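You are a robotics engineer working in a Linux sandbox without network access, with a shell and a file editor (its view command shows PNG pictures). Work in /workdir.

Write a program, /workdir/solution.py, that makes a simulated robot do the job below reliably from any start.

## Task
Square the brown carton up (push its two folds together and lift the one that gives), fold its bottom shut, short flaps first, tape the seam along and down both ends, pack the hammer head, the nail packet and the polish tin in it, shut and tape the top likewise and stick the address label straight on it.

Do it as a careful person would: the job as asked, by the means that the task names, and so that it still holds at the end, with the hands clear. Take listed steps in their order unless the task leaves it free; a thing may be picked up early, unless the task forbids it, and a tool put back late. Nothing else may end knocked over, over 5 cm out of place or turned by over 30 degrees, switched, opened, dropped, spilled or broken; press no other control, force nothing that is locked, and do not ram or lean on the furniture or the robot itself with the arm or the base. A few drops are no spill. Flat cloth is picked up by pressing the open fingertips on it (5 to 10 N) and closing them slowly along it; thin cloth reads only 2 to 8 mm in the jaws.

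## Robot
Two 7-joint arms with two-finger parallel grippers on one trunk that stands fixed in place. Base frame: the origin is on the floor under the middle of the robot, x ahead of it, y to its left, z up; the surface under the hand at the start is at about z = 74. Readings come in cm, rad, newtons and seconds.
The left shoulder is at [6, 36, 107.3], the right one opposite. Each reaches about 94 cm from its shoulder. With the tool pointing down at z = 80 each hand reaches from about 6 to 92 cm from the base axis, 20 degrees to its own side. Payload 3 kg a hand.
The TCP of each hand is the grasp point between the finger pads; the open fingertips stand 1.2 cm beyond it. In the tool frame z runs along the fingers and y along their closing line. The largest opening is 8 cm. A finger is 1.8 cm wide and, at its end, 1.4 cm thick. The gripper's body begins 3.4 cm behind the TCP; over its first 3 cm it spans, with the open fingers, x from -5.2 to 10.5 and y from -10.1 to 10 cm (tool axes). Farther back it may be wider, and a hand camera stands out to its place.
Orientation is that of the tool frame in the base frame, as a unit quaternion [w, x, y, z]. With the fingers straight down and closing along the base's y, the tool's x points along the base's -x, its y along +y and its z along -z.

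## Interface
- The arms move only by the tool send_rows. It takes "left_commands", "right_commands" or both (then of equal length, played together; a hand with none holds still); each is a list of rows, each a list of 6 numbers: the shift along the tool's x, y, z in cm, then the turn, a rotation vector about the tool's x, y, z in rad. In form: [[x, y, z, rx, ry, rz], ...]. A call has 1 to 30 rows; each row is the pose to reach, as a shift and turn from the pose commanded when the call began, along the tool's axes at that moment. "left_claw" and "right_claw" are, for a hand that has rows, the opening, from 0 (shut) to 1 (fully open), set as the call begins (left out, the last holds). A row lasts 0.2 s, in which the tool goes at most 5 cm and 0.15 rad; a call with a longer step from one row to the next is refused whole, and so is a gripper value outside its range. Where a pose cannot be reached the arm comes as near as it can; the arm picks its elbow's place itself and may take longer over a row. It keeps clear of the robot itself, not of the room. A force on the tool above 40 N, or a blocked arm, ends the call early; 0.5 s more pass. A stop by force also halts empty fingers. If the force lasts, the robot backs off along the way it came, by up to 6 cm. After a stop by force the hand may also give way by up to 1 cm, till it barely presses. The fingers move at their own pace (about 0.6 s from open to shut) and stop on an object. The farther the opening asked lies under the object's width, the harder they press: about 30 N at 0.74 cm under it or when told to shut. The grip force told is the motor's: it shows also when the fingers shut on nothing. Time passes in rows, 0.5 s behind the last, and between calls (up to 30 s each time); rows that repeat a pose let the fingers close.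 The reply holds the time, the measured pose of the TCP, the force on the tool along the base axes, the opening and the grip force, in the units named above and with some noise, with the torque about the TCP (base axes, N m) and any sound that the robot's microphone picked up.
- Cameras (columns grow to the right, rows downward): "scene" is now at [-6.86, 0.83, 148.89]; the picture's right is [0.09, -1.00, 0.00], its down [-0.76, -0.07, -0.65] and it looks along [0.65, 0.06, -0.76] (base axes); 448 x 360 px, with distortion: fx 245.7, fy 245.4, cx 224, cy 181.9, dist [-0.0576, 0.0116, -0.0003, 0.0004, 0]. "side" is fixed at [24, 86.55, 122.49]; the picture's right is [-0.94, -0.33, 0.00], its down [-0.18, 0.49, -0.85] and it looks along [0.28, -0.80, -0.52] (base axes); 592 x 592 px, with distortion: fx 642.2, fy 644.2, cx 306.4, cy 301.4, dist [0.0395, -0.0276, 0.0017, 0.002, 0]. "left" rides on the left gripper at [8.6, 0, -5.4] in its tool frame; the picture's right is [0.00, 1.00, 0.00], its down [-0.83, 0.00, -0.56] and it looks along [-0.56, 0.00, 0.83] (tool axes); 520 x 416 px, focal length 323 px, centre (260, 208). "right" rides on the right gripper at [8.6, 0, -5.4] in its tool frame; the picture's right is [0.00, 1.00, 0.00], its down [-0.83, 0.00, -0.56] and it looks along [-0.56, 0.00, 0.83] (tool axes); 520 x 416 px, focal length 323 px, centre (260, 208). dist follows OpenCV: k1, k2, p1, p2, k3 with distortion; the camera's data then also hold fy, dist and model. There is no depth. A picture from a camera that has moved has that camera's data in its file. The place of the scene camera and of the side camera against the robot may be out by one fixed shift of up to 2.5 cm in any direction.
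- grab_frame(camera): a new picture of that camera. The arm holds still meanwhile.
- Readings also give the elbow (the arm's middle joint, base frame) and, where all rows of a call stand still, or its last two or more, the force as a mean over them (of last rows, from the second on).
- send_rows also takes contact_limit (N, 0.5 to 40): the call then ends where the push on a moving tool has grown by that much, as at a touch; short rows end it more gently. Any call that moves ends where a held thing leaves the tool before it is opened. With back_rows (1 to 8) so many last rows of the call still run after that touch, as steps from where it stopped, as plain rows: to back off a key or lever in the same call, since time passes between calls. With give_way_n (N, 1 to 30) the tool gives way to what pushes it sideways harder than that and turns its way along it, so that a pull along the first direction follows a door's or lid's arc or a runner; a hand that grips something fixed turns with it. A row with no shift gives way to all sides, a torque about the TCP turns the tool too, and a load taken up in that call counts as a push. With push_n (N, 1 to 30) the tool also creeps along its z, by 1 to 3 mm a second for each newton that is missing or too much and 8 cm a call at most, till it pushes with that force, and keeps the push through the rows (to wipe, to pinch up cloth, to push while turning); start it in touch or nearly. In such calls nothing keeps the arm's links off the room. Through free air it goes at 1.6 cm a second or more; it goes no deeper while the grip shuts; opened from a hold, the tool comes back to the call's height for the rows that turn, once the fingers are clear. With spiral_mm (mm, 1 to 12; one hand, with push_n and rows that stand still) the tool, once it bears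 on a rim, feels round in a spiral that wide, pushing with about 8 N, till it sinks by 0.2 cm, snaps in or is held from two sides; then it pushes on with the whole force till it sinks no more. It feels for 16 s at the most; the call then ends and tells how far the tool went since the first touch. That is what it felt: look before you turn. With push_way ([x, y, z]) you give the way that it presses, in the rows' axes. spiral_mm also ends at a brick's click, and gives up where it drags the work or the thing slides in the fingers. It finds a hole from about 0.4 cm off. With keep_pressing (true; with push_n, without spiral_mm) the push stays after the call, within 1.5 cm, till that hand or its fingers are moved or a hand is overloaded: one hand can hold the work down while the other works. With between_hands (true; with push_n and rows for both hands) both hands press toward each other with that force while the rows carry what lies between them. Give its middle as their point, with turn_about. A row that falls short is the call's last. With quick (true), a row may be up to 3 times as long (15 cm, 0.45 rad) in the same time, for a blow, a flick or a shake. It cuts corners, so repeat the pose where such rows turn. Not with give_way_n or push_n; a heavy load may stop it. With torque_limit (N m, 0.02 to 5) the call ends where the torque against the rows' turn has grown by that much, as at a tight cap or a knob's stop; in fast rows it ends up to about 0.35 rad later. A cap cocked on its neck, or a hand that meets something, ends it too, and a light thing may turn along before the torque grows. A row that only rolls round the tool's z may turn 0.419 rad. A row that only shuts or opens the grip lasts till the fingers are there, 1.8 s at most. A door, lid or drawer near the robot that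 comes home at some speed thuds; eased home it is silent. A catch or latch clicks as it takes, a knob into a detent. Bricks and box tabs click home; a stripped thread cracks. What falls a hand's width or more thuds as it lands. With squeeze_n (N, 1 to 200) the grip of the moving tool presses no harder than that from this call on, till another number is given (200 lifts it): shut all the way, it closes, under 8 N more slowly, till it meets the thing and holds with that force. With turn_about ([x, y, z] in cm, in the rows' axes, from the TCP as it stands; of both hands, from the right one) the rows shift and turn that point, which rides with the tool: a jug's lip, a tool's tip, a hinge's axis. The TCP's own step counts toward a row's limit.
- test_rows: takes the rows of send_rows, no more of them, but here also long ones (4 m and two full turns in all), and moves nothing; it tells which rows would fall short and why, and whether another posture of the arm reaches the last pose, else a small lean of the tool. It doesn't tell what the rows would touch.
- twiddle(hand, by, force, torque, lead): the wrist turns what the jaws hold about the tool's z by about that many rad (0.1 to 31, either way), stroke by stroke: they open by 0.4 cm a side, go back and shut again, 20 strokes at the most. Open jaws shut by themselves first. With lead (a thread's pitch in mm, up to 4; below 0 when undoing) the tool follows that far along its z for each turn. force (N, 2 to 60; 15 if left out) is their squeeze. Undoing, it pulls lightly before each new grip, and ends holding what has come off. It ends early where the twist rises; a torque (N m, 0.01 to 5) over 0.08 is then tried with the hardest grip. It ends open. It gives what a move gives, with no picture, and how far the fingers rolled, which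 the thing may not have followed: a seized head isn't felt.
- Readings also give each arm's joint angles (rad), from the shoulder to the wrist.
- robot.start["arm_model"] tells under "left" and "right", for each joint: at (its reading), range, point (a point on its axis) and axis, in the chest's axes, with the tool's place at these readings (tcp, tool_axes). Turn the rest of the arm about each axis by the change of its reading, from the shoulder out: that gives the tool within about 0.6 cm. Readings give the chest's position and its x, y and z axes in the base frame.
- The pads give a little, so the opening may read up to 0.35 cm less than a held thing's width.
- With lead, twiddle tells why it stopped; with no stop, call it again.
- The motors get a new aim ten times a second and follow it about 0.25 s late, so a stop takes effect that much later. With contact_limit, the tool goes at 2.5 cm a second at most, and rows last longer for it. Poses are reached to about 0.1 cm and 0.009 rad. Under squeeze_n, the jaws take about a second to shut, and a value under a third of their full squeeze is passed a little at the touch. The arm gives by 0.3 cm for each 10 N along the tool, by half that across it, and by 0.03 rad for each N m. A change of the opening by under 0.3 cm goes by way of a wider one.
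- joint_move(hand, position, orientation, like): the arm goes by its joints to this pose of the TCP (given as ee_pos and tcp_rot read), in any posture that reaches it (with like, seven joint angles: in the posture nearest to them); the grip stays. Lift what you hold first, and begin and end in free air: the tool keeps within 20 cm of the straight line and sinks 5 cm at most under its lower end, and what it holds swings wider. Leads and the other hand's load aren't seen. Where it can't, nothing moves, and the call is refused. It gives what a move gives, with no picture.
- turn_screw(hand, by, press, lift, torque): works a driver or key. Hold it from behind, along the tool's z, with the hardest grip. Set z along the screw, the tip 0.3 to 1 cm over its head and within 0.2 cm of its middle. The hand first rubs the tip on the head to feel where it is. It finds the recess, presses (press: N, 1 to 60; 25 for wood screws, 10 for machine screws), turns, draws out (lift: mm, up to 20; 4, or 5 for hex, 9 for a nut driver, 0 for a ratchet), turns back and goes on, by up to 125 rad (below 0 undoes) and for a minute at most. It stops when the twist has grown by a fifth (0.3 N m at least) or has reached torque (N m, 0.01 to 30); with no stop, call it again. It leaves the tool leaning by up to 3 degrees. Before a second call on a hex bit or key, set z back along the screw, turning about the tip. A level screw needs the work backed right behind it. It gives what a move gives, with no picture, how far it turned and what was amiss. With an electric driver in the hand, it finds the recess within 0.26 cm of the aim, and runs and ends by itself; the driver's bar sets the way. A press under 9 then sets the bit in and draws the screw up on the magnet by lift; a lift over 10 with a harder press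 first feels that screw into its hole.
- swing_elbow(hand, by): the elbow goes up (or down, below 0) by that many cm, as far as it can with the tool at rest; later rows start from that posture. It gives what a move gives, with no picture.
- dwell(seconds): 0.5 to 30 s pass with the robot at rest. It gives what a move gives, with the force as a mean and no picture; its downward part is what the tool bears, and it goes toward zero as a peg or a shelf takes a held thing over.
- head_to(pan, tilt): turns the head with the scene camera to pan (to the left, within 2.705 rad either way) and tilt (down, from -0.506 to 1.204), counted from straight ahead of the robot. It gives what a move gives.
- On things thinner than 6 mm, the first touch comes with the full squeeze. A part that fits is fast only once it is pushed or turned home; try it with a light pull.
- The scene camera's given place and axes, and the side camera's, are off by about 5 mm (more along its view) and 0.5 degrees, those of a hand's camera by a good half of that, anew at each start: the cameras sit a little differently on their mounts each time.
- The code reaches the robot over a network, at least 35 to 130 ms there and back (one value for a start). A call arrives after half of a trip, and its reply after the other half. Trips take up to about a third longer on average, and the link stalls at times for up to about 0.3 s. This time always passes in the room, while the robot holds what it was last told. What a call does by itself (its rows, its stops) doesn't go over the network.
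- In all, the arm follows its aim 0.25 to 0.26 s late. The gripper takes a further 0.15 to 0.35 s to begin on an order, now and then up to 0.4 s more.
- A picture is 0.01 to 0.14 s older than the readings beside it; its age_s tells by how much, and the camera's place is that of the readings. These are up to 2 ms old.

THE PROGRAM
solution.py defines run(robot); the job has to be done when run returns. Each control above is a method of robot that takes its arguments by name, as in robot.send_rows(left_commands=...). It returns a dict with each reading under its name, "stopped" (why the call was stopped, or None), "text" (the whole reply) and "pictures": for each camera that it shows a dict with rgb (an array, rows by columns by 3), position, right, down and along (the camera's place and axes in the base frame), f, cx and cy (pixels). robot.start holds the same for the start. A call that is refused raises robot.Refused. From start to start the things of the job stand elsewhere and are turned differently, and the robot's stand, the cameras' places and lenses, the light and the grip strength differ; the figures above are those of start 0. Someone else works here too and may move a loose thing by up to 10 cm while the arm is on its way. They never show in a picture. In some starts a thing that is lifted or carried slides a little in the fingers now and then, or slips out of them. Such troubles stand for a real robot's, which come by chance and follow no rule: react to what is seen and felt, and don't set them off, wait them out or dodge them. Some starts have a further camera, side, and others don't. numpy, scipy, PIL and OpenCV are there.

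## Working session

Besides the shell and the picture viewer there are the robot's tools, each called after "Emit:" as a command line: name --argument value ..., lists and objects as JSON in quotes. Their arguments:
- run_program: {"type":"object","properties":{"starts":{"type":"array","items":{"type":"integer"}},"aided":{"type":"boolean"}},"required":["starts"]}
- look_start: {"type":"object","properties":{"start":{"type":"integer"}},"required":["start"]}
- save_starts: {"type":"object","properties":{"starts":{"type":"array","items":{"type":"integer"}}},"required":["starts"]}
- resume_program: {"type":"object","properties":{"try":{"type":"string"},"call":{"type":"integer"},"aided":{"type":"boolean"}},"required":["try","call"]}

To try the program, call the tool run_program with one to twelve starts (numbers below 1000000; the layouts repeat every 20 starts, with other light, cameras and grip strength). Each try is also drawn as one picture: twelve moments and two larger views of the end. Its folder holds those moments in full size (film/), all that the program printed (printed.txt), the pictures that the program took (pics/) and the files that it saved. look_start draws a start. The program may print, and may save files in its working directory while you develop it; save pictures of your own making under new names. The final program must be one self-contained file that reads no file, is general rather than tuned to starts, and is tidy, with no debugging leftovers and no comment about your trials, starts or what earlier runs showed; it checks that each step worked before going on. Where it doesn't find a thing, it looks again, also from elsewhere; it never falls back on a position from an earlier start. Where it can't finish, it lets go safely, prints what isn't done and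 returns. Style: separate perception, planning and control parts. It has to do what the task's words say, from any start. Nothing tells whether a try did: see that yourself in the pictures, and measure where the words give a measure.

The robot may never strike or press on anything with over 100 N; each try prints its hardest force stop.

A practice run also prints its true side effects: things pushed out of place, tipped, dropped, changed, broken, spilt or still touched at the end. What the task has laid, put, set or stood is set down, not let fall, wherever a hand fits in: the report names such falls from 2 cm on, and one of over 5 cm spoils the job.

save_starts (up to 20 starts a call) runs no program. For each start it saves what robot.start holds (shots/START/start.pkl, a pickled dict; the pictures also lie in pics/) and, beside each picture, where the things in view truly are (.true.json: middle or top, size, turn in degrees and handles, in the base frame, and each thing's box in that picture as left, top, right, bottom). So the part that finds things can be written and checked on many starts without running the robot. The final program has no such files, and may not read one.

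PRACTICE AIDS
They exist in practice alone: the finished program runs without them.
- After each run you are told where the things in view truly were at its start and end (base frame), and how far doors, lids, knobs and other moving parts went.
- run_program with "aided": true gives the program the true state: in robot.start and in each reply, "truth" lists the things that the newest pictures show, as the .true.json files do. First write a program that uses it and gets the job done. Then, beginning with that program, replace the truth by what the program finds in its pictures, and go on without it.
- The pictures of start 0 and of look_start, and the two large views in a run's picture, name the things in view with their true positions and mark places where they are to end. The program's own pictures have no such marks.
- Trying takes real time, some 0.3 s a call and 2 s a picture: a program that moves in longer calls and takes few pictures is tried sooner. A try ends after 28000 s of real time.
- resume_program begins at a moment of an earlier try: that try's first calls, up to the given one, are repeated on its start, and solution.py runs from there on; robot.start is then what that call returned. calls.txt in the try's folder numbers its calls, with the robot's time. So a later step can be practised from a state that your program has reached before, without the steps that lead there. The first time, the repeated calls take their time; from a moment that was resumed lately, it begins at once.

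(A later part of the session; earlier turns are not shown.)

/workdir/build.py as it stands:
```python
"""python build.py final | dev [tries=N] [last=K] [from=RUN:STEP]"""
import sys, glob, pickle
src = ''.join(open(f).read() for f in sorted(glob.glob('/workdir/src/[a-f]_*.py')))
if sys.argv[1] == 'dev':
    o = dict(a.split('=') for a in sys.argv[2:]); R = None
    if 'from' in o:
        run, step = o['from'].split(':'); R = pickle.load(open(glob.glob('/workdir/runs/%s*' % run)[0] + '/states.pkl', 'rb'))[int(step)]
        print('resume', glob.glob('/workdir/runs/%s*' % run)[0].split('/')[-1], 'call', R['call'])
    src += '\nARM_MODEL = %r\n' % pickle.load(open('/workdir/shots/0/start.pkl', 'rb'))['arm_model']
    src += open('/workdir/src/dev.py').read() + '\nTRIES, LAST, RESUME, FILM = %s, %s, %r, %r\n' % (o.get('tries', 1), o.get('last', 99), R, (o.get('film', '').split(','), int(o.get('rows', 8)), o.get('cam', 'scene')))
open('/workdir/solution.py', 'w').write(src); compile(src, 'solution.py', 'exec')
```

```bash
cd /workdir && sed -n 268,360p src/f_job.py; cat src/dev.py
```

```text
            hands.move(flat, step=0.3, **together(opening_poses(*keys[0])))
        else:
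            self.lay_out()
            flat, keys = self.places[FLAT], OPENING[3:]
            self.break_open(flat)
            del self.places[FLAT]
        self.expected = Carton(flat.moved(LYING_PLACE), (84,))
        hands.move(flat, hold=3, **opening_way(keys))
        hands.wait(25)
        hands.move(flat, hold=3, **opening_way(EASING))
        hands.move(step=0.6, **{hand: [shifted(hands.aim[hand], flat.axes @ by)] for hand, by in (('left', (0, 5, 3)), ('right', (0, -6, 0)))})
        self.look_at_carton()
        check(72 < self.carton.bends[0] < 105, 'the carton is not square')

    def turn_over(self, grip, middle, result, end, heights, opening):
        """Squeeze the carton at the height of its middle, turn it as grip says at some heights, and set it down in an end frame."""
        hands, squeeze = self.hands, -0.5
        start, end = self.carton.frame.moved(middle * EZ), end.moved(result.stance.middle * EZ)
        hands.travel(self.height, start, opening, **grip(0, 1.8))
        hands.move(start, step=0.3, hold=3, **together(grip(0, squeeze)))
        check(6 < hands.load('left', 'right') < 25, 'the carton is not between the hands')
        self.expected, frames = result, [start.toward(end, share) for share in np.linspace(0, 1, len(heights))]
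        hands.move(step=1.5, swing=0.1, hold=2, **together(*[
            held_at(Frame(vec(*frame.origin[:2], TABLE_HEIGHT + height), frame.yaw), grip(share, squeeze))
            for frame, share, height in zip(frames, np.linspace(0, 1, len(heights)), heights)]))
        hands.move(end.moved(EZ), step=1.5, **together(grip(1, squeeze)))
        hands.move(end, step=0.4, hold=2, **together(grip(1, squeeze)))
        hands.move(end, step=0.6, **together(grip(1, 1.0), held_at(Frame(5 * EZ), grip(1, 2.5))))
        self.look_at_carton()

    def stand_up(self):
        if self.carton.stance is None:
            shares, end = np.linspace(0, 1, 10), self.site.moved(STANDING_PLACE)
            self.turn_over(standing_grip, FLANK, Carton(end.moved(turn=-90), OPEN, BOTTOM_UP), end,
                           FLANK + 1 + 4.3 * shares + 3 * sin(180 * shares), 4.4)
        check(self.carton.stance is BOTTOM_UP, 'the carton does not stand')

    def overturn(self):
        if self.carton.stance is BOTTOM_UP:
            self.turn_over(overturning_grip, BOTTOM_UP.middle, Carton(self.site, OPEN, UPRIGHT), self.site.moved(0.1 * EZ),
                           17.5 - 2.5 * np.linspace(0, 1, 21) ** 3, FULL_OPENING)
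        check(self.carton.stance is UPRIGHT, 'the carton is not upright')

    # ---- folding

    def sweep(self, poses, *keys, **options):
        """Move through poses(angle, reach) for some (angle, reach) keys."""
        return self.hands.move(self.carton.frame, step=1.0, hold=2, **options, **together(*[poses(*key) for key in keys]))

    def fold_short_flaps(self):
        """Bend the short flaps far past level and hold them, so that they stay level when let go."""
        def poses(angle, reach):
            return short_flap_poses(self.carton.stance, angle, reach)

        self.hands.travel(self.height, self.carton.frame, FULL_OPENING, **poses(-15, 5.5))
        self.sweep(poses, (0, 5), (30, 4.5), (60, 4), (90, 3.3), (110, 3.2), (128, 3.2))
        for angle in range(136, 169, 8):
            self.sweep(poses, (angle, 3.2))
            if self.hands.load('left', 'right') > 12:
                break
        self.hands.wait(15)
        self.sweep(poses, (110, 3), (70, 3), (30, 5))
        self.hands.move(**{hand: [shifted(self.hands.aim[hand], by) for by in ((0, 0, 5), (0, 10 * side, 8))] for hand, side in SIDE.items()})
        self.expected = replace(self.carton, bends=self.carton.bends[:2] + (88,))
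        self.look_at_carton()
        check(self.carton.bends[2] > 65, 'the short flaps did not stay folded')

    def spin(self):
        """Turn the carton on the table by one of its long flaps."""
        work = seam_work()
        self.choose_site(work, (-5, 0, 5, 10))
        hands, start, end = self.hands, self.carton.frame, self.site
        swept = [start.toward(end, share).to_base(cloud([box((-END, END), (-FLANK, FLANK), (1,))])) for share in np.linspace(0, 1, 9)]
        if self.clear_away(ITEMS, np.vstack([*swept, end.to_base(work.low_space)]), Carton(end, SPREAD, UPRIGHT).bulk):
            self.look_at_carton()
            start = self.carton.frame
        self.make_way('left', start.pose(flap_pinch(10)))
        hands.travel(self.height, start, 4, left=flap_pinch(10))
        check(not hands.touch('left', flap_pinch(5.1), 4, start), 'the fingers met the flap')
        hands.grip('left', 0)
        check(0.1 < hands.width('left') < 1, 'the flap is not in the fingers')
        self.expected = replace(self.carton, frame=end)
        hands.go('left', *[start.toward(end, share).pose(flap_pinch(5.1)) for share in np.linspace(0, 1, 9)], swing=0.08, hold=2)
        hands.grip('left', 3.2, 4)
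        self.look_at_carton()
        check(abs(self.carton.frame.yaw - end.yaw) < 10 and self.carton.frame.gap(end) < 3, 'the carton did not turn with its flap')

    def splay(self):
        """Bend the long flaps outward until they stay level, so that a hand can reach deep into the carton."""
        self.hands.travel(self.height, self.carton.frame, 4, **splaying_poses(10, 9))
        self.sweep(splaying_poses, (10, 6), (-10, 5.5), (-30, 5), *[(angle, 4.2) for angle in range(-50, -156, -15)])
        self.hands.wait(10)
        self.sweep(splaying_poses, *[(angle, 4.5) for angle in range(-140, -49, 15)], (-40, 9))


# ---------------- dev harness (not part of the final file) ----------------
import pickle, base64, time, traceback, zlib
np.set_printoptions(precision=1, suppress=True, linewidth=200)
RANGE = np.array([[-2.9, -1.76, -2.9, 0.07, -2.9, -0.6, -3.6], [2.9, 1.76, 2.9, 3.07, 2.9, 3.1, 2.1]])
THINGS = {t.name: t for t in (HAMMER, PACKET, TIN, GUN, FEEDER, LABEL, LEAFLET, FLAT)}
def fs(f): return 'None' if f is None else '(%.1f,%.1f,%.1f)' % (*f.origin[:2], f.yaw)
class Tap:
    def __init__(s, robot, calls=0):
        s.r = robot; s.start = dict(robot.start); s.start.setdefault('pictures', {}); s.start.setdefault('arm_model', ARM_MODEL); s.Refused = robot.Refused; s.calls = calls; s.stage = '-'; s.f = open('log.txt', 'w')
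        s.truth = {}; s.shots = []; s.now = {}; s.job = None
    def log(s, *a): print(*a, file=s.f, flush=True)
    def __getattr__(s, name):
        fn = getattr(s.r, name)
        def call(**k):
            s.calls += 1
            try: rep = fn(**k)
            except Exception as e: s.log(s.calls, s.stage, name, 'REFUSED', e); raise
            if name == 'grab_frame':
                T = rep.get('truth') or []; T = T['things'] if isinstance(T, dict) else T
                s.now = {t['name']: t for t in T}; s.truth.update(s.now)
                s.shots.append(dict(call=s.calls, stage=s.stage, truth=s.now, state=pack_state(s.job))); pickle.dump(s.shots, open('shots.pkl', 'wb'))
                s.log(s.calls, s.stage, 'picture', k['camera']); return rep
            if 'left_ee_pos' not in rep: return rep
            notes = [l[:150] for l in rep['text'].split('\n') if not l.startswith(('time_s', 'left_', 'right_', 'chest', 'head pan', 'stops so far')) and 'joints allow' not in l]
            o = ''; K = s.job.carton.frame if s.job.carton else Frame(vec(0, 0, 74))
            for h in SIDE:
                if name == 'send_rows' and h + '_commands' not in k and np.linalg.norm(rep[h + '_ft_force']) < 2.5: continue
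                q = np.array(rep[h + '_joint angles']); m = np.minimum(q - RANGE[0], RANGE[1] - q)
                o += ' %s%s F%s T%.2f w%.2f%s' % (h[0].upper(), K.to_local(rep[h + '_ee_pos']), K.axes.T @ rep[h + '_ft_force'], np.linalg.norm(rep[h + '_ft_torque']), rep[h + '_grip_width'], ' LIM%s' % q if m.min() < 0.12 else '')
            s.log(s.calls, s.stage, name[:4], ''.join(x[0] for x in ('push_n', 'contact_limit') if x in k), o.replace('[ ', '[').replace('  ', ' '), rep['stopped'] or '', notes or '')
            return rep
        return call
    def angles(s):
        return ' '.join(sorted('%s=%.0f' % (''.join(w[0] for w in n.split()[2:]), t['now']) for n, t in s.truth.items() if 'now' in t))
    def true_carton(s):
        T = s.now
        for p, q in (('brown carton', 'brown carton back wall'), ('brown carton left wall', 'brown carton right wall')):
            if p in T and q in T:
                a, b = vec(*T[p]['centre']), vec(*T[q]['centre']); return '(%.1f,%.1f,%.1f)' % (*((a + b) / 2)[:2], wrap(bearing(a - b) + (90 if p == 'brown carton' else 0) + 45, 180) - 45)
def pack_state(j):
    f = lambda F: F and (F.origin.tolist(), float(F.yaw))
    if j.cameras is None: return None
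    return dict(mounts={h: m.tolist() for h, m in j.cameras.mounts.items()}, colour={h: m.tolist() for h, m in j.cameras.table_colour.items()}, table=None if j.table is None else j.table.tolist(), site=f(j.site),
                places={t.name: f(F) for t, F in j.places.items()}, carton=j.carton and (f(j.carton.frame), [float(b) for b in j.carton.bends], j.carton.stance and j.carton.stance.middle))
def unpack_state(j, S):
    f = lambda F: F and Frame(vec(*F[0]), F[1])
    j.cameras = Cameras.__new__(Cameras); j.cameras.mounts = {h: vec(*m) for h, m in S['mounts'].items()}; j.cameras.table_colour = {h: np.float32(m) for h, m in S['colour'].items()}
    j.table = S['table'] and np.float32(S['table']); j.site = f(S['site']); j.places = {THINGS[n]: f(F) for n, F in S['places'].items()}
    c = S['carton']; j.carton = c and Carton(f(c[0]), tuple(c[1]), {None: None, BOTTOM_UP.middle: BOTTOM_UP, UPRIGHT.middle: UPRIGHT}[c[2]])
class DevHands(Hands):
    def move(s, *a, **k):
        s.ROWS_PER_CALL = FILM[1] if s.robot.stage in FILM[0] and 'limits' not in k else 30
        return super().move(*a, **k)
    def _rows(s, hand, poses):
        if s.ROWS_PER_CALL < 30 and s.robot.calls != getattr(s, 'filmed', 0): s.robot.grab_frame(camera=FILM[2]); s.filmed = s.robot.calls
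        return super()._rows(hand, poses)
    def _paths(s, ways, *a):
        paths = super()._paths(ways, *a); n = len(next(iter(paths.values()))); worst = 99; room = 99
        fixed = Obstacles([p for t, F in s.job.places.items() if t in (LEAFLET, FEEDER) for p in F.place(t.bulk)])
        for k in sorted(set(range(0, n, 3)) | {n - 1}):
            P = {h: paths[h][k] if h in paths else s.aim[h] for h in SIDE}
            if np.linalg.norm(P['left'][0] - P['right'][0]) < 40:
                worst = min(worst, Obstacles([P['left'][0] + b @ P['left'][1].T for b in hand_boxes(s.width('left'))]).clearance(hand_points(P['right'], s.width('right'))))
            for h in paths: room = min(room, fixed.clearance(hand_points(P[h], s.width(h))))
        if worst < 3 or room < 1.5: s.robot.log('      near: hands %.1f fixed %.1f' % (worst, room))
        return paths
class DevJob(Job):
    def note(s, *a): s.tap.log('   NOTE', *a); print(*a)
    def find(s, thing, views, reach=None):
        r = super().find(thing, views, reach); T = [t for n, t in s.tap.truth.items() if n.endswith(thing.name)]
        s.tap.log('   found', thing.name, fs(r), [(t['centre'][:2], t['yaw'], t.get('tilt')) for t in T] if thing is not FLAT else ''); return r
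    def persist(s, name, step, recover):
        def logged(f):
            def g():
                try: return f()
                except Trouble as trouble:
                    s.tap.log('   TROUBLE', str(trouble)[:200], [f.name for f in traceback.extract_tb(trouble.__traceback__)][1:]); print('call', s.tap.calls, end=' '); s.troubles += 1
                    if s.troubles >= TRIES: print(name, str(trouble)[:200]); raise StopIteration
                    raise
            return g
        return super().persist(name, logged(step), logged(recover))
    troubles = 0
    def look_at_carton(s, *a):
        try: return super().look_at_carton(*a)
        finally: s.tap.log('   carton', s.carton and fs(s.carton.frame), s.carton and np.round(s.carton.bends), 'true', s.tap.true_carton(), s.tap.angles())
def run(robot):
    tap = Tap(robot, RESUME['call'] if RESUME else 0); job = tap.job = DevJob(tap); job.tap = tap; states = {}; job.hands = DevHands(tap); job.hands.job = job
    if RESUME: unpack_state(job, RESUME['state'])
    steps = job.steps(); steps.insert(1, ('-', lambda: None))
    for k, (name, step) in enumerate(steps):
        if k < (RESUME['step'] if RESUME else 0) or k > LAST: continue
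        tap.stage = 's%d' % k; tap.log('==', k, name, 'site', fs(job.site)); states[k] = dict(step=k, call=tap.calls, state=pack_state(job)); pickle.dump(states, open('states.pkl', 'wb'))
        try: job.persist(name, step, job.recover)
        except (StopIteration, Trouble): return
    states[k + 1] = dict(step=k + 1, call=tap.calls, state=pack_state(job)); pickle.dump(states, open('states.pkl', 'wb')); print('done', tap.calls)
```

```bash
cd /workdir && cat src/e_control.py src/a_geometry.py
```

```text
# ======================================================================================================
# Control
# ======================================================================================================

class Trouble(Exception):
    """A step did not go as planned."""


class Hands:
    """Moves the two hands along lists of poses and keeps track of what they were last told."""

    ROWS_PER_CALL = 30
    STIFFNESS = 33.0        # N for each cm that a hand gives
    TWIST = 0.03            # rad that it gives for each N m

    def __init__(self, robot):
        self.robot = robot
        self.reading = robot.start
        self.aim = {hand: self.pose(hand) for hand in SIDE}

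    def pose(self, hand):
        w, x, y, z = self.reading[hand + '_tcp_rot']
        return vec(*self.reading[hand + '_ee_pos']), Rotation.from_quat([x, y, z, w]).as_matrix()

    def force(self, hand):
        return vec(*self.reading[hand + '_ft_force'])

    def load(self, *hands):
        return max(np.linalg.norm(self.force(hand)) for hand in hands)

    def width(self, hand):
        return self.reading[hand + '_grip_width']

    def heard(self, sound):
        return any(sound in line for line in self.reading['text'].splitlines() if line.startswith('heard'))

    def view(self, hand):
        return View.of(hand, self.robot.grab_frame(camera=hand)['pictures'][hand])

    def wait(self, seconds):
        self._order('dwell', seconds=seconds)

    def unloaded_pose(self, hand):
        """The measured pose less what the hand gives under its load."""
        position, axes = self.pose(hand)
        if self.load(hand) < 2.5:
            return position, axes
        twist = Rotation.from_rotvec(-self.TWIST * vec(*self.reading[hand + '_ft_torque'])).as_matrix()
        return position - self.force(hand) / self.STIFFNESS, twist @ axes

    def move(self, frame=BASE, step=4.5, swing=0.14, hold=1, opening=None, limits=None, **ways):
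        """Move hands together through their poses (left=[...], right=[...]), given in a frame.

        step (cm) and swing (rad) bound a row, hold rows end the move, opening (cm) is set as it begins and limits go
        to send_rows. Returns whether a contact limit ended the move; any other stop raises Trouble.
        """
        limits, corrected = limits or {}, False
        ways = {hand: [frame.pose(pose) for pose in way] for hand, way in ways.items()}
        claws = {} if opening is None else {hand + '_claw': float(np.clip(opening / FULL_OPENING, 0, 1)) for hand in ways}
        while True:
            paths = self._paths(ways, step, swing, hold)
            part = {hand: path[:self.ROWS_PER_CALL] for hand, path in paths.items()}
            self._order('send_rows', **{hand + '_commands': self._rows(hand, poses) for hand, poses in part.items()}, **claws, **limits)
            stopped = self.reading['stopped']
            strayed = [hand for hand, poses in part.items() if not self._arrive(hand, poses[-1], limits.get('push_way'))]
            if stopped and 'contact_limit' in limits and 'as much as was asked' in self.reading['text']:
                return True
            if stopped or strayed and (limits or corrected):
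                raise Trouble(f'a move was stopped ({stopped})' if stopped else f'the {strayed[0]} hand fell short')
            if not strayed and len(paths[next(iter(paths))]) <= self.ROWS_PER_CALL:
                return False
            ways, corrected = {hand: path[self.ROWS_PER_CALL:] or path[-1:] for hand, path in paths.items()}, bool(strayed)

    def go(self, hand, *poses, **options):
        return self.move(**options, **{hand: poses})

    def shift(self, hand, *offsets, frame=BASE, **options):
        """Move one hand by offsets from its aim, along a frame's axes."""
        return self.go(hand, *[shifted(self.aim[hand], frame.axes @ offset) for offset in offsets], **options)

    def travel(self, height, frame=BASE, opening=None, hold=1, **goals):
        """Bring hands to their goals by way of a height (base frame)."""
        self.move(opening=opening, hold=hold, **{hand: travel_way(hand, self.aim[hand], frame.pose(goal), height) for hand, goal in goals.items()})

    def grip(self, hand, opening, rows=5):
        self.go(hand, opening=opening, hold=rows)

    def touch(self, hand, pose, force, frame=BASE, step=0.4):
        """Move toward a pose until the hand meets something; returns whether it did."""
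        return self.go(hand, pose, frame=frame, step=step, limits={'contact_limit': force})

    def push(self, force, way=-EZ, frame=BASE, keep=False, hold=5, step=0.6, swing=0.05, **ways):
        """Go through poses, or stand, while pressing with a force; way is along the frame's axes."""
        limits = {'push_n': force, 'push_way': (self.aim[next(iter(ways))][1].T @ frame.axes @ way).tolist()}
        self.move(frame, step, swing, hold, limits={**limits, 'keep_pressing': True} if keep else limits, **ways)

    def unwind(self, hand):
        """Bring an arm that stands in free air back to an easy posture if it has wound itself up."""
        joints = vec(*self.reading[hand + '_joint angles'])
        if np.abs(joints[[2, 4]]).max() > 0.5:
            position, axes = self.aim[hand]
            x, y, z, w = Rotation.from_matrix(axes).as_quat().tolist()
            with contextlib.suppress(Trouble):
                self._order('joint_move', hand=hand, position=position.tolist(), orientation=[w, x, y, z], like=Arm.EASY.tolist())
            self.aim[hand] = self.pose(hand)

    def _order(self, control, **arguments):
        try:
            self.reading = getattr(self.robot, control)(**arguments)
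        except self.robot.Refused as refusal:
            raise Trouble(f'a move was refused ({refusal})') from refusal

    def _paths(self, ways, step, swing, hold):
        paths = {hand: [] for hand in ways}
        last = {hand: self.aim[hand] for hand in ways}
        for k in range(max(len(way) for way in ways.values())):
            goal = {hand: way[k] if k < len(way) else last[hand] for hand, way in ways.items()}
            count = max(steps_needed(last[hand], goal[hand], step, swing) for hand in ways)
            for hand in ways:
                paths[hand] += [between(last[hand], goal[hand], share) for share in np.linspace(0, 1, count + 1)[1:]]
            last = goal
        return {hand: path + [last[hand]] * hold for hand, path in paths.items()}

    def _rows(self, hand, poses):
        position, axes = self.aim[hand]
        return [(axes.T @ (p - position)).tolist() + rotation_between(axes, r).tolist() for p, r in poses]

    def _arrive(self, hand, goal, push_way):
        """Bring the aim up to date after a call, so that it does not drift; returns whether the hand came to its goal."""
        position, axes = self.unloaded_pose(hand)
        if push_way is not None:
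            way = self.aim[hand][1] @ push_way
            goal = shifted(goal, way * (way @ (position - goal[0])))
        load = self.load(hand)
        arrived = (np.linalg.norm(position - goal[0]) < 0.9 + 0.03 * load
                   and np.linalg.norm(rotation_between(axes, goal[1])) < 0.06 + 0.003 * load)
        trust = 1.0 if self.reading['stopped'] or not arrived else 0.4 * (load < 2.5)
        self.aim[hand] = between(goal, (position, axes), trust)
        return arrived
"""Square up, tape, fill, shut and label a carton with two arms.

Lengths are in cm, forces in N, and angles in degrees unless a name says otherwise. A pose is a pair
(position of the TCP, matrix whose columns are the tool's axes). The parts of this file are geometry,
models, perception, planning, control and the job itself.
"""
import contextlib
import itertools
from dataclasses import dataclass, replace

import cv2
import numpy as np
from scipy import optimize
from scipy.spatial import ConvexHull
from scipy.spatial.transform import Rotation

# ======================================================================================================
# Geometry
# ======================================================================================================

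EX, EY, EZ = np.eye(3)
SIDE = {'left': 1, 'right': -1}
TIP_REACH = 1.2         # the fingertips stand this far beyond the TCP
TIP_HALF = 0.9          # half a finger's width
FINGER = 1.4            # a finger's thickness
FULL_OPENING = 8.0


def vec(*values):
    return np.array(values, float)


def unit(v):
    return np.asarray(v, float) / np.linalg.norm(v, axis=-1, keepdims=True)


def sin(degrees):
    return np.sin(np.radians(degrees))


def cos(degrees):
    return np.cos(np.radians(degrees))


def bearing(v):
    return np.degrees(np.arctan2(v[1], v[0]))


def wrap(degrees, period=360.0):
    """The equivalent angle nearest to zero."""
    return (degrees + period / 2) % period - period / 2


def rot(axis, degrees):
    return Rotation.from_rotvec(np.radians(degrees) * np.asarray(axis, float)).as_matrix()


def rotation_between(first, second):
    """Rotation vector (rad), in the first orientation's axes, that leads to the second."""
    return Rotation.from_matrix(first.T @ second).as_rotvec()


def tool_axes(z, x):
    z = unit(z)
    x = unit(x - z * (x @ z))
    return np.column_stack([x, np.cross(z, x), z])


def upright(yaw=0.0):
    """Fingers straight down; at yaw 0 they close along y and the camera is on the robot's side."""
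    return rot(EZ, yaw) @ tool_axes(-EZ, -EX)


def lean(toward, degrees, camera_ahead):
    """Fingers tilted from the vertical toward a level direction, closing across that direction."""
    x = toward * cos(degrees) + EZ * sin(degrees)
    return tool_axes(toward * sin(degrees) - EZ * cos(degrees), x if camera_ahead else -x)


def tilt_and_yaw(axes):
    """The tilt (rotation vector, degrees) and the yaw for which axes = rot(tilt, 1) @ upright(yaw)."""
    across = np.cross(-EZ, axes[:, 2])
    size = np.linalg.norm(across)
    tilt = across / (size + 1e-12) * np.degrees(np.arctan2(size, -axes[2, 2]))
    return tilt, bearing(-rot(tilt, -1.0) @ axes[:, 0])


def tip_at(point, axes, edge=0.0, reach=TIP_REACH):
    """Pose that puts the fingertips' middle, or their edge at tool x = edge, at a point."""
    return np.asarray(point, float) - axes @ vec(edge, 0, reach), axes


def shifted(pose, by):
    return pose[0] + np.asarray(by, float), pose[1]


def between(first, second, share):
    turn = Rotation.from_rotvec(share * rotation_between(first[1], second[1])).as_matrix()
    return first[0] + (second[0] - first[0]) * share, first[1] @ turn


def steps_needed(first, second, step, swing):
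    """The number of steps from one pose to another, if none is longer than a step (cm) or a swing (rad)."""
    distance, turn = np.linalg.norm(second[0] - first[0]), np.linalg.norm(rotation_between(first[1], second[1]))
    return int(np.ceil(max(distance / step, turn / swing) - 1e-6))


def filled_in(way, step, swing):
    return way[:1] + [between(*pair, share) for pair in zip(way, way[1:])
                      for share in np.linspace(0, 1, 1 + steps_needed(*pair, step, swing))[1:]]


def together(*moments):
    """Each hand's list of poses, from moments that give a pose by hand."""
    return {hand: [moment[hand] for moment in moments] for hand in moments[0]}


@dataclass(frozen=True, eq=False)
class Frame:
    """A place and a turn about the vertical."""
    origin: np.ndarray
    yaw: float = 0.0

    @property
    def axes(self):
        c, s = cos(self.yaw), sin(self.yaw)
        return np.array([[c, -s, 0], [s, c, 0], [0, 0, 1]])

    def to_base(self, points):
        return self.origin + np.asarray(points, float) @ self.axes.T

    def to_local(self, points):
        return (np.asarray(points, float) - self.origin) @ self.axes

    def pose(self, local):
        return self.to_base(local[0]), self.axes @ local[1]

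    def local_pose(self, pose):
        return self.to_local(pose[0]), self.axes.T @ pose[1]

    def place(self, parts):
        return [self.to_base(part) for part in parts]

    def moved(self, by=(0, 0, 0), turn=0.0):
        return Frame(self.to_base(by), self.yaw + turn)

    def toward(self, other, share):
        return Frame(self.origin + (other.origin - self.origin) * share, self.yaw + (other.yaw - self.yaw) * share)

    def nearest_turn(self, other, period):
        """This frame, turned by whole periods to come nearest to another."""
        return Frame(self.origin, other.yaw + wrap(self.yaw - other.yaw, period))

    def gap(self, other):
        return np.linalg.norm((other.origin - self.origin)[:2])


BASE = Frame(np.zeros(3))
```

```bash
cd /workdir && python build.py dev tries=4 && cp -r src bak/src_055 && (timeout 500 python tmp/dry.py 12 2>&1 | tail -30)
```

```text
12 [-10.  -5.] site (44.0,4.0,-2.5) drag nail packet 3 (45.0,5.0,-2.5) t=852s
    s2 L -0.23 j7+ square_up:14 | fixed -0.63 l break_open:4 | links -2.11 l break_open:4
    s3 fixed 0.50 r turn_over:13 | links -0.17 l turn_over:4
    s6 R -0.01 j5+ tape_near_end:3 | hands 0.94  tape_seam:6
    s7 links -0.26 l turn_over:13
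    s10 fixed 0.98 l take:2 | links -1.00 l take:2
    s13 hands 0.94  tape_seam:6 | fixed -0.46 l fold_long_flaps:10 | R -0.12 j5+ tape_near_end:3 | gun 0.96  tape_far_end:3
    s14 L 0.04 j4+ label:5 | fixed -0.10 l label:7 | links -1.11 l label:6
```

Emit:
run_program --starts '[30,31,32,33,34,35,36,37,38,39,23,25]' --aided true

```text
start 30: the program ran to its end; ended at 514 s after 166 calls; force stops 1, the hardest at 40 N; side effects: order carton back bottom is still touched; order gun is still touched; picture: runs/055_start30/film.png
truly, at the start (base frame, cm): brown carton middle [61.7, 11.2, 74.2], turned -67.0 degrees; hammer head middle [55.9, 28.3, 75.5], turned -169.0 degrees; brown carton inside top [58.0, 9.7, 81.3], turned -67.0 degrees; nail packet middle [64.5, 40.1, 75.4], turned 154.0 degrees; polish tin middle [60.2, -40.2, 75.6], turned -24.0 degrees; address label middle [80.0, 39.1, 81.5], turned -85.0 degrees; brown carton back bottom flap middle [59.6, -4.8, 75.1], turned to 0.0 degrees (shut 90.0, open 0.0); brown carton right bottom flap middle [61.1, -7.5, 74.4], turned to -0.0 degrees (shut 90.0, open 0.0); brown carton front bottom flap middle [54.2, 8.1, 74.2], turned to 0.0 degrees (shut 90.0, open 0.0); brown carton left bottom flap middle [53.4, 11.0, 74.8], turned to 0.0 degrees (shut 90.0, open 0.0); brown carton back wall middle [67.1, -1.7, 75.1], turned to 178.0 degrees (shut 90.0, open 0.0); brown carton right wall middle [68.3, -4.5, 74.4], turned to 2.0 degrees (shut 90.0, open 0.0); brown carton left wall middle [60.5, 14.0, 74.8], turned to 2.0 degrees (shut 90.0, open 0.0); red tape gun middle [72.4, -21.6, 76.9], turned 10.0 degrees; brown carton back top flap middle [74.6, 1.4, 75.1], turned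 to 0.0 degrees (shut 90.0, open 0.0); brown carton right top flap middle [75.4, -1.5, 74.4], turned to -0.0 degrees (shut 90.0, open 0.0)
truly, at the end (base frame, cm): brown carton middle [60.2, 5.5, 85.6], turned 2.0 degrees; hammer head middle [62.4, 39.2, 75.5], turned -169.0 degrees; brown carton inside top [59.9, 12.6, 89.6], turned 2.0 degrees; nail packet middle [64.6, 48.9, 75.4], turned 154.0 degrees; polish tin middle [60.2, -40.2, 75.6], turned -24.0 degrees; address label middle [80.0, 39.1, 81.5], turned -85.0 degrees; brown carton back bottom flap middle [60.4, 16.3, 90.2], turned to 90.5 degrees (shut 90.0, open 0.0); brown carton back wall middle [60.2, 19.8, 85.6], turned to 92.5 degrees (shut 90.0, open 0.0); red tape gun middle [77.8, -18.0, 105.1], turned 7.0 degrees; brown carton right bottom flap middle [66.8, 13.1, 89.6], turned to 94.2 degrees (shut 90.0, open 0.0); brown carton left bottom flap middle [53.6, 12.2, 89.5], turned to 95.1 degrees (shut 90.0, open 0.0); brown carton front bottom flap middle [60.1, 9.0, 90.2], turned to 90.3 degrees (shut 90.0, open 0.0); brown carton right wall middle [70.4, 13.1, 85.6], turned to 87.5 degrees (shut 90.0, open 0.0); brown carton left wall middle [50.0, 12.2, 85.6], turned to 87.5 degrees (shut 90.0, open 0.0); brown carton back top flap middle [60.2, 19.8, 77.5], turned to 0.8 degrees (shut 90.0, open 0.0); brown carton right top flap middle [70.4, 13.1, 77.9], turned to -0.0 degrees (shut 90.0, open 0.0)
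truly, parts that move: brown carton back bottom flap turns from 90 (shut) to 0 (open) degrees: 0 at the start, -0.2 to 90.5 on the way, 90.5 at the end; brown carton right bottom flap turns from 90 (shut) to 0 (open) degrees: -0 at the start, -0 to 155.5 on the way, 94.2 at the end; brown carton front bottom flap turns from 90 (shut) to 0 (open) degrees: 0 at the start, 0 to 90.5 on the way, 90.3 at the end; brown carton left bottom flap turns from 90 (shut) to 0 (open) degrees: 0 at the start, 0 to 157 on the way, 95.1 at the end; brown carton back wall turns from 90 (shut) to 0 (open) degrees: 178 at the start, 45 to 178 on the way, 92.5 at the end; brown carton right wall turns from 90 (shut) to 0 (open) degrees: 2 at the start, 2 to 135 on the way, 87.5 at the end; brown carton left wall turns from 90 (shut) to 0 (open) degrees: 2 at the start, 2 to 135 on the way, 87.5 at the end; brown carton back top flap turns from 90 (shut) to 0 (open) degrees: 0 at the start, -0.4 to 1.1 on the way, 0.8 at the end
call 22 Trying to square the carton up: a move was stopped (stopped in row 2 (left hand): the force on the tool passed its limit at 40 N (the readings are from after the stop); the commanded pose is now the measured one).
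call 113 Trying to run the tape gun over the seam: a move was stopped (stopped in row 8 (right hand): the held thing left the tool; the commanded pose is now the measured one).
call 154 Trying to run the tape gun over the seam: a move was stopped (stopped in row 22 (right hand): the held thing left the tool; the commanded pose is now the measured one).
call 166 run the tape gun over the seam the right hand fell short

start 31: the program ran to its end; ended at 962 s after 307 calls; force stops 0; side effects: none; picture: runs/055_start31/film.png
truly, at the start (base frame, cm): hammer head middle [37.9, 30.5, 75.5], turned -101.0 degrees; brown carton inside top [53.5, 9.1, 81.3], turned -153.0 degrees; nail packet middle [44.6, 41.5, 75.4], turned 58.0 degrees; polish tin middle [48.7, -43.9, 75.6], turned -70.0 degrees; address label middle [56.3, 33.0, 81.5], turned -90.0 degrees; label feeder middle [60.1, 33.0, 77.7], turned -90.0 degrees; red tape gun middle [52.4, -26.6, 76.9], turned 10.0 degrees; brown carton left top flap middle [61.5, 0.1, 74.8], turned to 0.0 degrees (shut 90.0, open 0.0); brown carton front top flap middle [59.0, -1.7, 74.2], turned to 0.0 degrees (shut 90.0, open 0.0); leaflet middle [80.9, 2.0, 87.3], turned -90.0 degrees; brown carton back top flap middle [46.6, -8.0, 75.1], turned to 0.0 degrees (shut 90.0, open 0.0); brown carton right top flap middle [43.7, -9.1, 74.4], turned to -0.0 degrees (shut 90.0, open 0.0); brown carton left wall middle [58.0, 7.0, 74.8], turned to 2.0 degrees (shut 90.0, open 0.0); brown carton back wall middle [42.9, -0.8, 75.1], turned to 178.0 degrees (shut 90.0, open 0.0); brown carton left bottom flap middle [54.5, 13.8, 74.8], turned to 0.0 degrees (shut 90.0, open 0.0); brown carton front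 bottom flap middle [51.6, 12.8, 74.2], turned to 0.0 degrees (shut 90.0, open 0.0)
truly, at the end (base frame, cm): brown carton middle [50.2, -2.2, 85.6], turned 4.0 degrees; hammer head middle [37.9, 30.5, 75.5], turned -101.0 degrees; brown carton inside top [49.6, 5.0, 89.6], turned 4.0 degrees; nail packet middle [45.4, 46.8, 75.4], turned 54.0 degrees; polish tin middle [48.7, -43.9, 75.6], turned -70.0 degrees; address label middle [56.3, 33.0, 81.5], turned -90.0 degrees; brown carton left bottom flap middle [43.4, 4.4, 89.4], turned to 96.1 degrees (shut 90.0, open 0.0); brown carton back bottom flap middle [50.0, 8.6, 90.2], turned to 90.5 degrees (shut 90.0, open 0.0); brown carton left wall middle [39.8, 4.3, 85.6], turned to 87.3 degrees (shut 90.0, open 0.0); brown carton front bottom flap middle [49.9, 1.4, 90.2], turned to 90.4 degrees (shut 90.0, open 0.0); brown carton back wall middle [49.8, 12.2, 85.6], turned to 92.7 degrees (shut 90.0, open 0.0); brown carton right bottom flap middle [56.6, 5.6, 89.4], turned to 97.3 degrees (shut 90.0, open 0.0); brown carton left top flap middle [39.8, 4.3, 77.9], turned to 0.0 degrees (shut 90.0, open 0.0); brown carton right wall middle [60.1, 5.7, 85.6], turned to 87.3 degrees (shut 90.0, open 0.0); brown carton back top flap middle [49.8, 12.1, 77.5], turned to 0.8 degrees (shut 90.0, open 0.0); brown carton front top flap middle [50.2, -2.2, 77.5], turned to 0.6 degrees (shut 90.0, open 0.0)
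truly, parts that move: brown carton left top flap turns from 90 (shut) to 0 (open) degrees: 0 at the start, 0 to 0 on the way, 0 at the end; brown carton front top flap turns from 90 (shut) to 0 (open) degrees: 0 at the start, -0.6 to 1.7 on the way, 0.6 at the end; brown carton back top flap turns from 90 (shut) to 0 (open) degrees: 0 at the start, -0.2 to 1.3 on the way, 0.8 at the end; brown carton right top flap turns from 90 (shut) to 0 (open) degrees: -0 at the start, -0.1 to -0 on the way, -0 at the end; brown carton left wall turns from 90 (shut) to 0 (open) degrees: 2 at the start, 2 to 135 on the way, 87.3 at the end; brown carton back wall turns from 90 (shut) to 0 (open) degrees: 178 at the start, 45 to 178 on the way, 92.7 at the end; brown carton left bottom flap turns from 90 (shut) to 0 (open) degrees: 0 at the start, 0 to 158.7 on the way, 96.1 at the end; brown carton front bottom flap turns from 90 (shut) to 0 (open) degrees: 0 at the start, 0 to 90.5 on the way, 90.4 at the end
call 84 Trying to fold the short bottom flaps: the short flaps did not stay folded.
tape 1.0 [np.float64(2.5), np.float64(4.5)]
call 178 Trying to shut and tape the bottom: the tape does not run along the seam and down both ends.
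tape 1.0 [np.float64(2.75), np.float64(4.5)]
call 241 Trying to shut and tape the bottom: the tape does not run along the seam and down both ends.
tape 1.0 [np.float64(2.75), np.float64(4.5)]
call 307 shut and tape the bottom the tape does not run along the seam and down both ends

start 32: the program ran to its end; ended at 123 s after 51 calls; force stops 3, the hardest at 53 N; side effects: order label feed is still touched; picture: runs/055_start32/film.png
truly, at the start (base frame, cm): hammer head middle [29.8, 37.6, 75.5], turned -22.0 degrees; brown carton inside top [34.5, 9.4, 81.3], turned -68.0 degrees; nail packet middle [40.5, 38.9, 75.4], turned -82.0 degrees; polish tin middle [42.2, -39.0, 75.6], turned -160.0 degrees; address label middle [47.5, 32.0, 81.5], turned -87.0 degrees; label feeder middle [51.3, 32.2, 77.7], turned -87.0 degrees; brown carton back top flap middle [50.9, 1.0, 75.1], turned to 0.0 degrees (shut 90.0, open 0.0); brown carton back wall middle [43.4, -2.1, 75.1], turned to 178.0 degrees (shut 90.0, open 0.0); brown carton back bottom flap middle [35.8, -5.1, 75.1], turned to 0.0 degrees (shut 90.0, open 0.0); red tape gun middle [47.4, -21.6, 76.9], turned 10.0 degrees; leaflet middle [75.1, -0.9, 87.3], turned -89.0 degrees; brown carton front top flap middle [45.7, 13.9, 74.2], turned to 0.0 degrees (shut 90.0, open 0.0); brown carton left top flap middle [44.2, 16.6, 74.8], turned to 0.0 degrees (shut 90.0, open 0.0); brown carton left wall middle [37.0, 13.7, 74.8], turned to 2.0 degrees (shut 90.0, open 0.0); brown carton front bottom flap middle [30.6, 7.9, 74.2], turned to 0.0 degrees (shut 90.0, open 0.0); brown carton left bottom flap middle [29.8, 10.8, 74.8], turned to 0.0 degrees (shut 90.0, open 0.0)
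truly, at the end (base frame, cm): brown carton middle [44.1, 10.7, 74.2], turned -92.0 degrees; hammer head middle [29.8, 37.6, 75.5], turned -22.0 degrees; brown carton inside top [40.1, 10.8, 81.3], turned -92.0 degrees; nail packet middle [41.6, 42.1, 75.4], turned -83.0 degrees; polish tin middle [42.2, -39.0, 75.6], turned -160.0 degrees; address label middle [47.5, 32.0, 81.5], turned -87.0 degrees; brown carton right wall middle [43.5, -6.4, 74.4], turned to 2.0 degrees (shut 90.0, open 0.0); brown carton left wall middle [44.2, 13.7, 74.8], turned to 2.0 degrees (shut 90.0, open 0.0); label feeder middle [51.3, 32.2, 77.7], turned -87.0 degrees; brown carton right top flap middle [51.2, -6.6, 74.4], turned to 0.0 degrees (shut 90.0, open 0.0); brown carton back wall middle [43.6, -3.3, 75.1], turned to 178.0 degrees (shut 90.0, open 0.0); brown carton left top flap middle [51.9, 13.4, 74.8], turned to 0.0 degrees (shut 90.0, open 0.0); brown carton right bottom flap middle [35.7, -6.1, 74.4], turned to 0.0 degrees (shut 90.0, open 0.0); brown carton left bottom flap middle [36.4, 13.9, 74.8], turned to 0.0 degrees (shut 90.0, open 0.0); red tape gun middle [49.6, -24.7, 76.9], turned -3.0 degrees; brown carton back top flap middle [51.7, -3.6, 75.1], turned to 0.0 degrees (shut 90.0, open 0.0)
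truly, parts that move: brown carton back top flap turns from 90 (shut) to 0 (open) degrees: 0 at the start, 0 to 0 on the way, 0 at the end; brown carton back wall turns from 90 (shut) to 0 (open) degrees: 178 at the start, 178 to 178 on the way, 178 at the end; brown carton back bottom flap turns from 90 (shut) to 0 (open) degrees: 0 at the start, 0 to 0 on the way, 0 at the end; brown carton front top flap turns from 90 (shut) to 0 (open) degrees: 0 at the start, 0 to 0.1 on the way, 0.1 at the end; brown carton left top flap turns from 90 (shut) to 0 (open) degrees: 0 at the start, 0 to 0 on the way, 0 at the end; brown carton left wall turns from 90 (shut) to 0 (open) degrees: 2 at the start, 2 to 2 on the way, 2 at the end; brown carton front bottom flap turns from 90 (shut) to 0 (open) degrees: 0 at the start, 0 to 0.1 on the way, 0.1 at the end; brown carton left bottom flap turns from 90 (shut) to 0 (open) degrees: 0 at the start, 0 to 0 on the way, 0 at the end
call 23 Trying to square the carton up: a move was stopped (stopped in row 2 (left hand): the force on the tool passed its limit at 40 N (the readings are from after the stop); the commanded pose is now the measured one).
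call 29 Trying to square the carton up: a move was stopped (stopped in row 2 (left hand): the force on the tool passed its limit at 40 N (the readings are from after the stop); the commanded pose is now the measured one).
call 51 Trying to square the carton up: a move was stopped (stopped in row 26 (left hand): the force on the tool passed its limit at 53 N (the readings are from after the stop); the commanded pose is now the measured one).

start 33: the program ran to its end; ended at 664 s after 190 calls; force stops 1, the hardest at 51 N; side effects: order carton back bottom is still touched; picture: runs/055_start33/film.png
truly, at the start (base frame, cm): brown carton middle [43.8, 7.4, 74.2], turned -115.0 degrees; hammer head middle [30.0, 27.4, 75.5], turned 92.0 degrees; brown carton inside top [40.2, 9.0, 81.3], turned -115.0 degrees; nail packet middle [33.5, 43.0, 75.4], turned -155.0 degrees; polish tin middle [26.4, -21.0, 75.6], turned -164.0 degrees; address label middle [46.4, 30.8, 81.5], turned -84.0 degrees; brown carton back top flap middle [45.3, -8.7, 75.1], turned to 0.0 degrees (shut 90.0, open 0.0); brown carton back wall middle [37.9, -5.3, 75.1], turned to 178.0 degrees (shut 90.0, open 0.0); brown carton front top flap middle [51.1, 4.0, 74.2], turned to 0.0 degrees (shut 90.0, open 0.0); brown carton left top flap middle [52.0, 6.9, 74.8], turned to 0.0 degrees (shut 90.0, open 0.0); brown carton left wall middle [45.0, 10.1, 74.8], turned to 2.0 degrees (shut 90.0, open 0.0); label feeder middle [50.2, 31.2, 77.7], turned -84.0 degrees; red tape gun middle [47.4, -26.6, 76.9], turned 10.0 degrees; brown carton back bottom flap middle [30.5, -1.9, 75.1], turned to 0.0 degrees (shut 90.0, open 0.0); brown carton right bottom flap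 middle [29.6, -4.8, 74.4], turned to -0.0 degrees (shut 90.0, open 0.0); brown carton front bottom flap middle [36.4, 10.8, 74.2], turned to 0.0 degrees (shut 90.0, open 0.0)
truly, at the end (base frame, cm): brown carton middle [47.6, -3.7, 85.6], turned -1.0 degrees; hammer head middle [30.0, 27.4, 75.5], turned 92.0 degrees; brown carton inside top [47.7, 3.5, 89.6], turned -1.0 degrees; nail packet middle [37.7, 45.4, 75.4], turned -155.0 degrees; polish tin middle [26.4, -21.0, 75.6], turned -164.0 degrees; address label middle [46.4, 30.8, 81.5], turned -84.0 degrees; brown carton back bottom flap middle [48.2, 7.1, 90.2], turned to 90.7 degrees (shut 90.0, open 0.0); brown carton front bottom flap middle [47.6, -0.1, 90.2], turned to 90.5 degrees (shut 90.0, open 0.0); brown carton right bottom flap middle [54.6, 3.5, 89.3], turned to 97.9 degrees (shut 90.0, open 0.0); brown carton back wall middle [48.2, 10.6, 85.6], turned to 92.0 degrees (shut 90.0, open 0.0); brown carton left bottom flap middle [41.3, 3.4, 89.3], turned to 98.3 degrees (shut 90.0, open 0.0); brown carton right wall middle [58.1, 3.4, 85.6], turned to 88.0 degrees (shut 90.0, open 0.0); brown carton left wall middle [37.7, 3.6, 85.6], turned to 88.0 degrees (shut 90.0, open 0.0); brown carton back top flap middle [48.2, 10.7, 77.5], turned to -0.4 degrees (shut 90.0, open 0.0); brown carton right top flap middle [58.1, 3.3, 77.9], turned to 0.0 degrees (shut 90.0, open 0.0); brown carton front top flap middle [47.6, -3.6, 77.5], turned to 1.4 degrees (shut 90.0, open 0.0)
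truly, parts that move: brown carton back top flap turns from 90 (shut) to 0 (open) degrees: 0 at the start, -0.4 to 0.9 on the way, -0.4 at the end; brown carton back wall turns from 90 (shut) to 0 (open) degrees: 178 at the start, 45 to 178 on the way, 92 at the end; brown carton front top flap turns from 90 (shut) to 0 (open) degrees: 0 at the start, 0 to 1.4 on the way, 1.4 at the end; brown carton left top flap turns from 90 (shut) to 0 (open) degrees: 0 at the start, 0 to 0 on the way, 0 at the end; brown carton left wall turns from 90 (shut) to 0 (open) degrees: 2 at the start, 2 to 135 on the way, 88 at the end; brown carton back bottom flap turns from 90 (shut) to 0 (open) degrees: 0 at the start, -0.1 to 90.7 on the way, 90.7 at the end; brown carton right bottom flap turns from 90 (shut) to 0 (open) degrees: -0 at the start, -0 to 159.1 on the way, 97.9 at the end; brown carton front bottom flap turns from 90 (shut) to 0 (open) degrees: 0 at the start, 0 to 90.7 on the way, 90.5 at the end
call 80 Trying to fold the short bottom flaps: the short flaps did not stay folded.
call 97 Trying to fold the short bottom flaps: the short flaps did not stay folded.
tape 1.0 [np.float64(0.25), np.float64(4.5)]
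call 185 Trying to shut and tape the bottom: the tape does not run along the seam and down both ends.
call 190 shut and tape the bottom a move was stopped (stopped in row 11 (left hand): the force on the tool passed its limit at 51 N (the readings are from after the stop); the commanded pose is now the measured one)

start 34: the program ran to its end; ended at 1214 s after 385 calls; force stops 0; side effects: none; picture: runs/055_start34/film.png
truly, at the start (base frame, cm): brown carton middle [50.6, 18.0, 74.2], turned -71.0 degrees; hammer head middle [34.3, 25.9, 75.5], turned -97.0 degrees; brown carton inside top [46.8, 16.7, 81.3], turned -71.0 degrees; nail packet middle [40.7, 38.7, 75.4], turned -44.0 degrees; polish tin middle [39.0, -38.5, 75.6], turned 136.0 degrees; address label middle [53.4, 41.7, 81.5], turned -107.0 degrees; brown carton right wall middle [56.2, 2.0, 74.4], turned to 2.0 degrees (shut 90.0, open 0.0); brown carton back wall middle [55.2, 4.8, 75.1], turned to 178.0 degrees (shut 90.0, open 0.0); brown carton right top flap middle [63.5, 4.5, 74.4], turned to -0.0 degrees (shut 90.0, open 0.0); brown carton back top flap middle [62.9, 7.5, 75.1], turned to 0.0 degrees (shut 90.0, open 0.0); leaflet middle [82.1, 10.5, 87.3], turned -91.0 degrees; brown carton right bottom flap middle [48.9, -0.6, 74.4], turned to -0.0 degrees (shut 90.0, open 0.0); brown carton back bottom flap middle [47.5, 2.1, 75.1], turned to 0.0 degrees (shut 90.0, open 0.0); red tape gun middle [52.4, -21.6, 76.9], turned 10.0 degrees; label feeder middle [57.0, 40.6, 77.7], turned -107.0 degrees; brown carton left bottom flap middle [42.3, 18.3, 74.8], turned to 0.0 degrees (shut 90.0, open 0.0)
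truly, at the end (base frame, cm): brown carton middle [50.8, 3.7, 78.7], turned -178.0 degrees; hammer head middle [53.6, 13.3, 76.2], turned -177.0 degrees; brown carton inside top [50.6, 10.8, 74.8], turned -178.0 degrees; nail packet middle [53.7, 9.2, 76.1], turned 2.0 degrees; polish tin middle [46.4, 10.2, 76.3], turned -17.0 degrees; address label middle [50.1, 14.4, 83.5], turned -88.0 degrees; brown carton back top flap middle [49.8, 14.4, 83.3], turned to 90.3 degrees (shut 90.0, open 0.0); brown carton right top flap middle [43.7, 10.8, 82.9], turned to 89.9 degrees (shut 90.0, open 0.0); brown carton front top flap middle [50.7, 7.2, 83.3], turned to 90.2 degrees (shut 90.0, open 0.0); brown carton left top flap middle [56.9, 10.9, 82.9], turned to 89.9 degrees (shut 90.0, open 0.0); brown carton back wall middle [49.7, 18.0, 78.7], turned to 92.7 degrees (shut 90.0, open 0.0); brown carton right wall middle [40.1, 10.5, 78.7], turned to 87.3 degrees (shut 90.0, open 0.0); brown carton left wall middle [60.5, 11.2, 78.7], turned to 87.3 degrees (shut 90.0, open 0.0); red tape gun middle [52.5, -21.4, 76.9], turned 10.0 degrees; brown carton back bottom flap middle [49.8, 14.4, 74.2], turned to 90.0 degrees (shut 90.0, open 0.0); label feeder middle [57.0, 40.6, 77.7], turned -107.0 degrees
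truly, parts that move: brown carton right wall turns from 90 (shut) to 0 (open) degrees: 2 at the start, 2 to 135 on the way, 87.3 at the end; brown carton back wall turns from 90 (shut) to 0 (open) degrees: 178 at the start, 45 to 178 on the way, 92.7 at the end; brown carton right top flap turns from 90 (shut) to 0 (open) degrees: -0 at the start, -0 to 133.6 on the way, 89.9 at the end; brown carton back top flap turns from 90 (shut) to 0 (open) degrees: 0 at the start, -156.9 to 90.3 on the way, 90.3 at the end; brown carton right bottom flap turns from 90 (shut) to 0 (open) degrees: -0 at the start, -0 to 159.4 on the way, 89.7 at the end; brown carton back bottom flap turns from 90 (shut) to 0 (open) degrees: 0 at the start, -0.2 to 90.5 on the way, 90 at the end; brown carton left bottom flap turns from 90 (shut) to 0 (open) degrees: 0 at the start, 0 to 162.3 on the way, 89.7 at the end; brown carton left top flap turns from 90 (shut) to 0 (open) degrees: 0 at the start, 0 to 136 on the way, 89.9 at the end
call 82 Trying to fold the short bottom flaps: the short flaps did not stay folded.
call 99 Trying to fold the short bottom flaps: the short flaps did not stay folded.
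tape 1.0 [np.float64(4.5), np.float64(4.5)]
tape 1.0 [np.float64(4.5), np.float64(4.5)]
label [0.  3.5 9.5] -0.1651429834851399
done 385

start 35: the program ran to its end; ended at 452 s after 137 calls; force stops 0; side effects: none; picture: runs/055_start35/film.png
truly, at the start (base frame, cm): brown carton middle [52.2, 3.4, 74.2], turned -144.0 degrees; hammer head middle [34.8, 25.1, 75.5], turned -94.0 degrees; brown carton inside top [49.9, 6.6, 81.3], turned -144.0 degrees; nail packet middle [37.5, 38.0, 75.4], turned -172.0 degrees; polish tin middle [49.3, -43.0, 75.6], turned -146.0 degrees; address label middle [47.7, 37.0, 81.5], turned -107.0 degrees; label feeder middle [51.3, 35.8, 77.7], turned -107.0 degrees; brown carton back wall middle [40.8, -4.8, 75.1], turned to 178.0 degrees (shut 90.0, open 0.0); brown carton back bottom flap middle [36.1, 1.8, 75.1], turned to 0.0 degrees (shut 90.0, open 0.0); brown carton back top flap middle [45.6, -11.4, 75.1], turned to 0.0 degrees (shut 90.0, open 0.0); brown carton right bottom flap middle [33.9, -0.3, 74.4], turned to -0.0 degrees (shut 90.0, open 0.0); brown carton left wall middle [54.6, 5.1, 74.8], turned to 2.0 degrees (shut 90.0, open 0.0); brown carton front bottom flap middle [47.4, 10.0, 74.2], turned to 0.0 degrees (shut 90.0, open 0.0); brown carton front top flap middle [56.9, -3.2, 74.2], turned to 0.0 degrees (shut 90.0, open 0.0); brown carton left bottom flap middle [50.1, 11.4, 74.8], turned to 0.0 degrees (shut 90.0, open 0.0); brown carton left top flap middle [59.2, -1.1, 74.8], turned to 0.0 degrees (shut 90.0, open 0.0)
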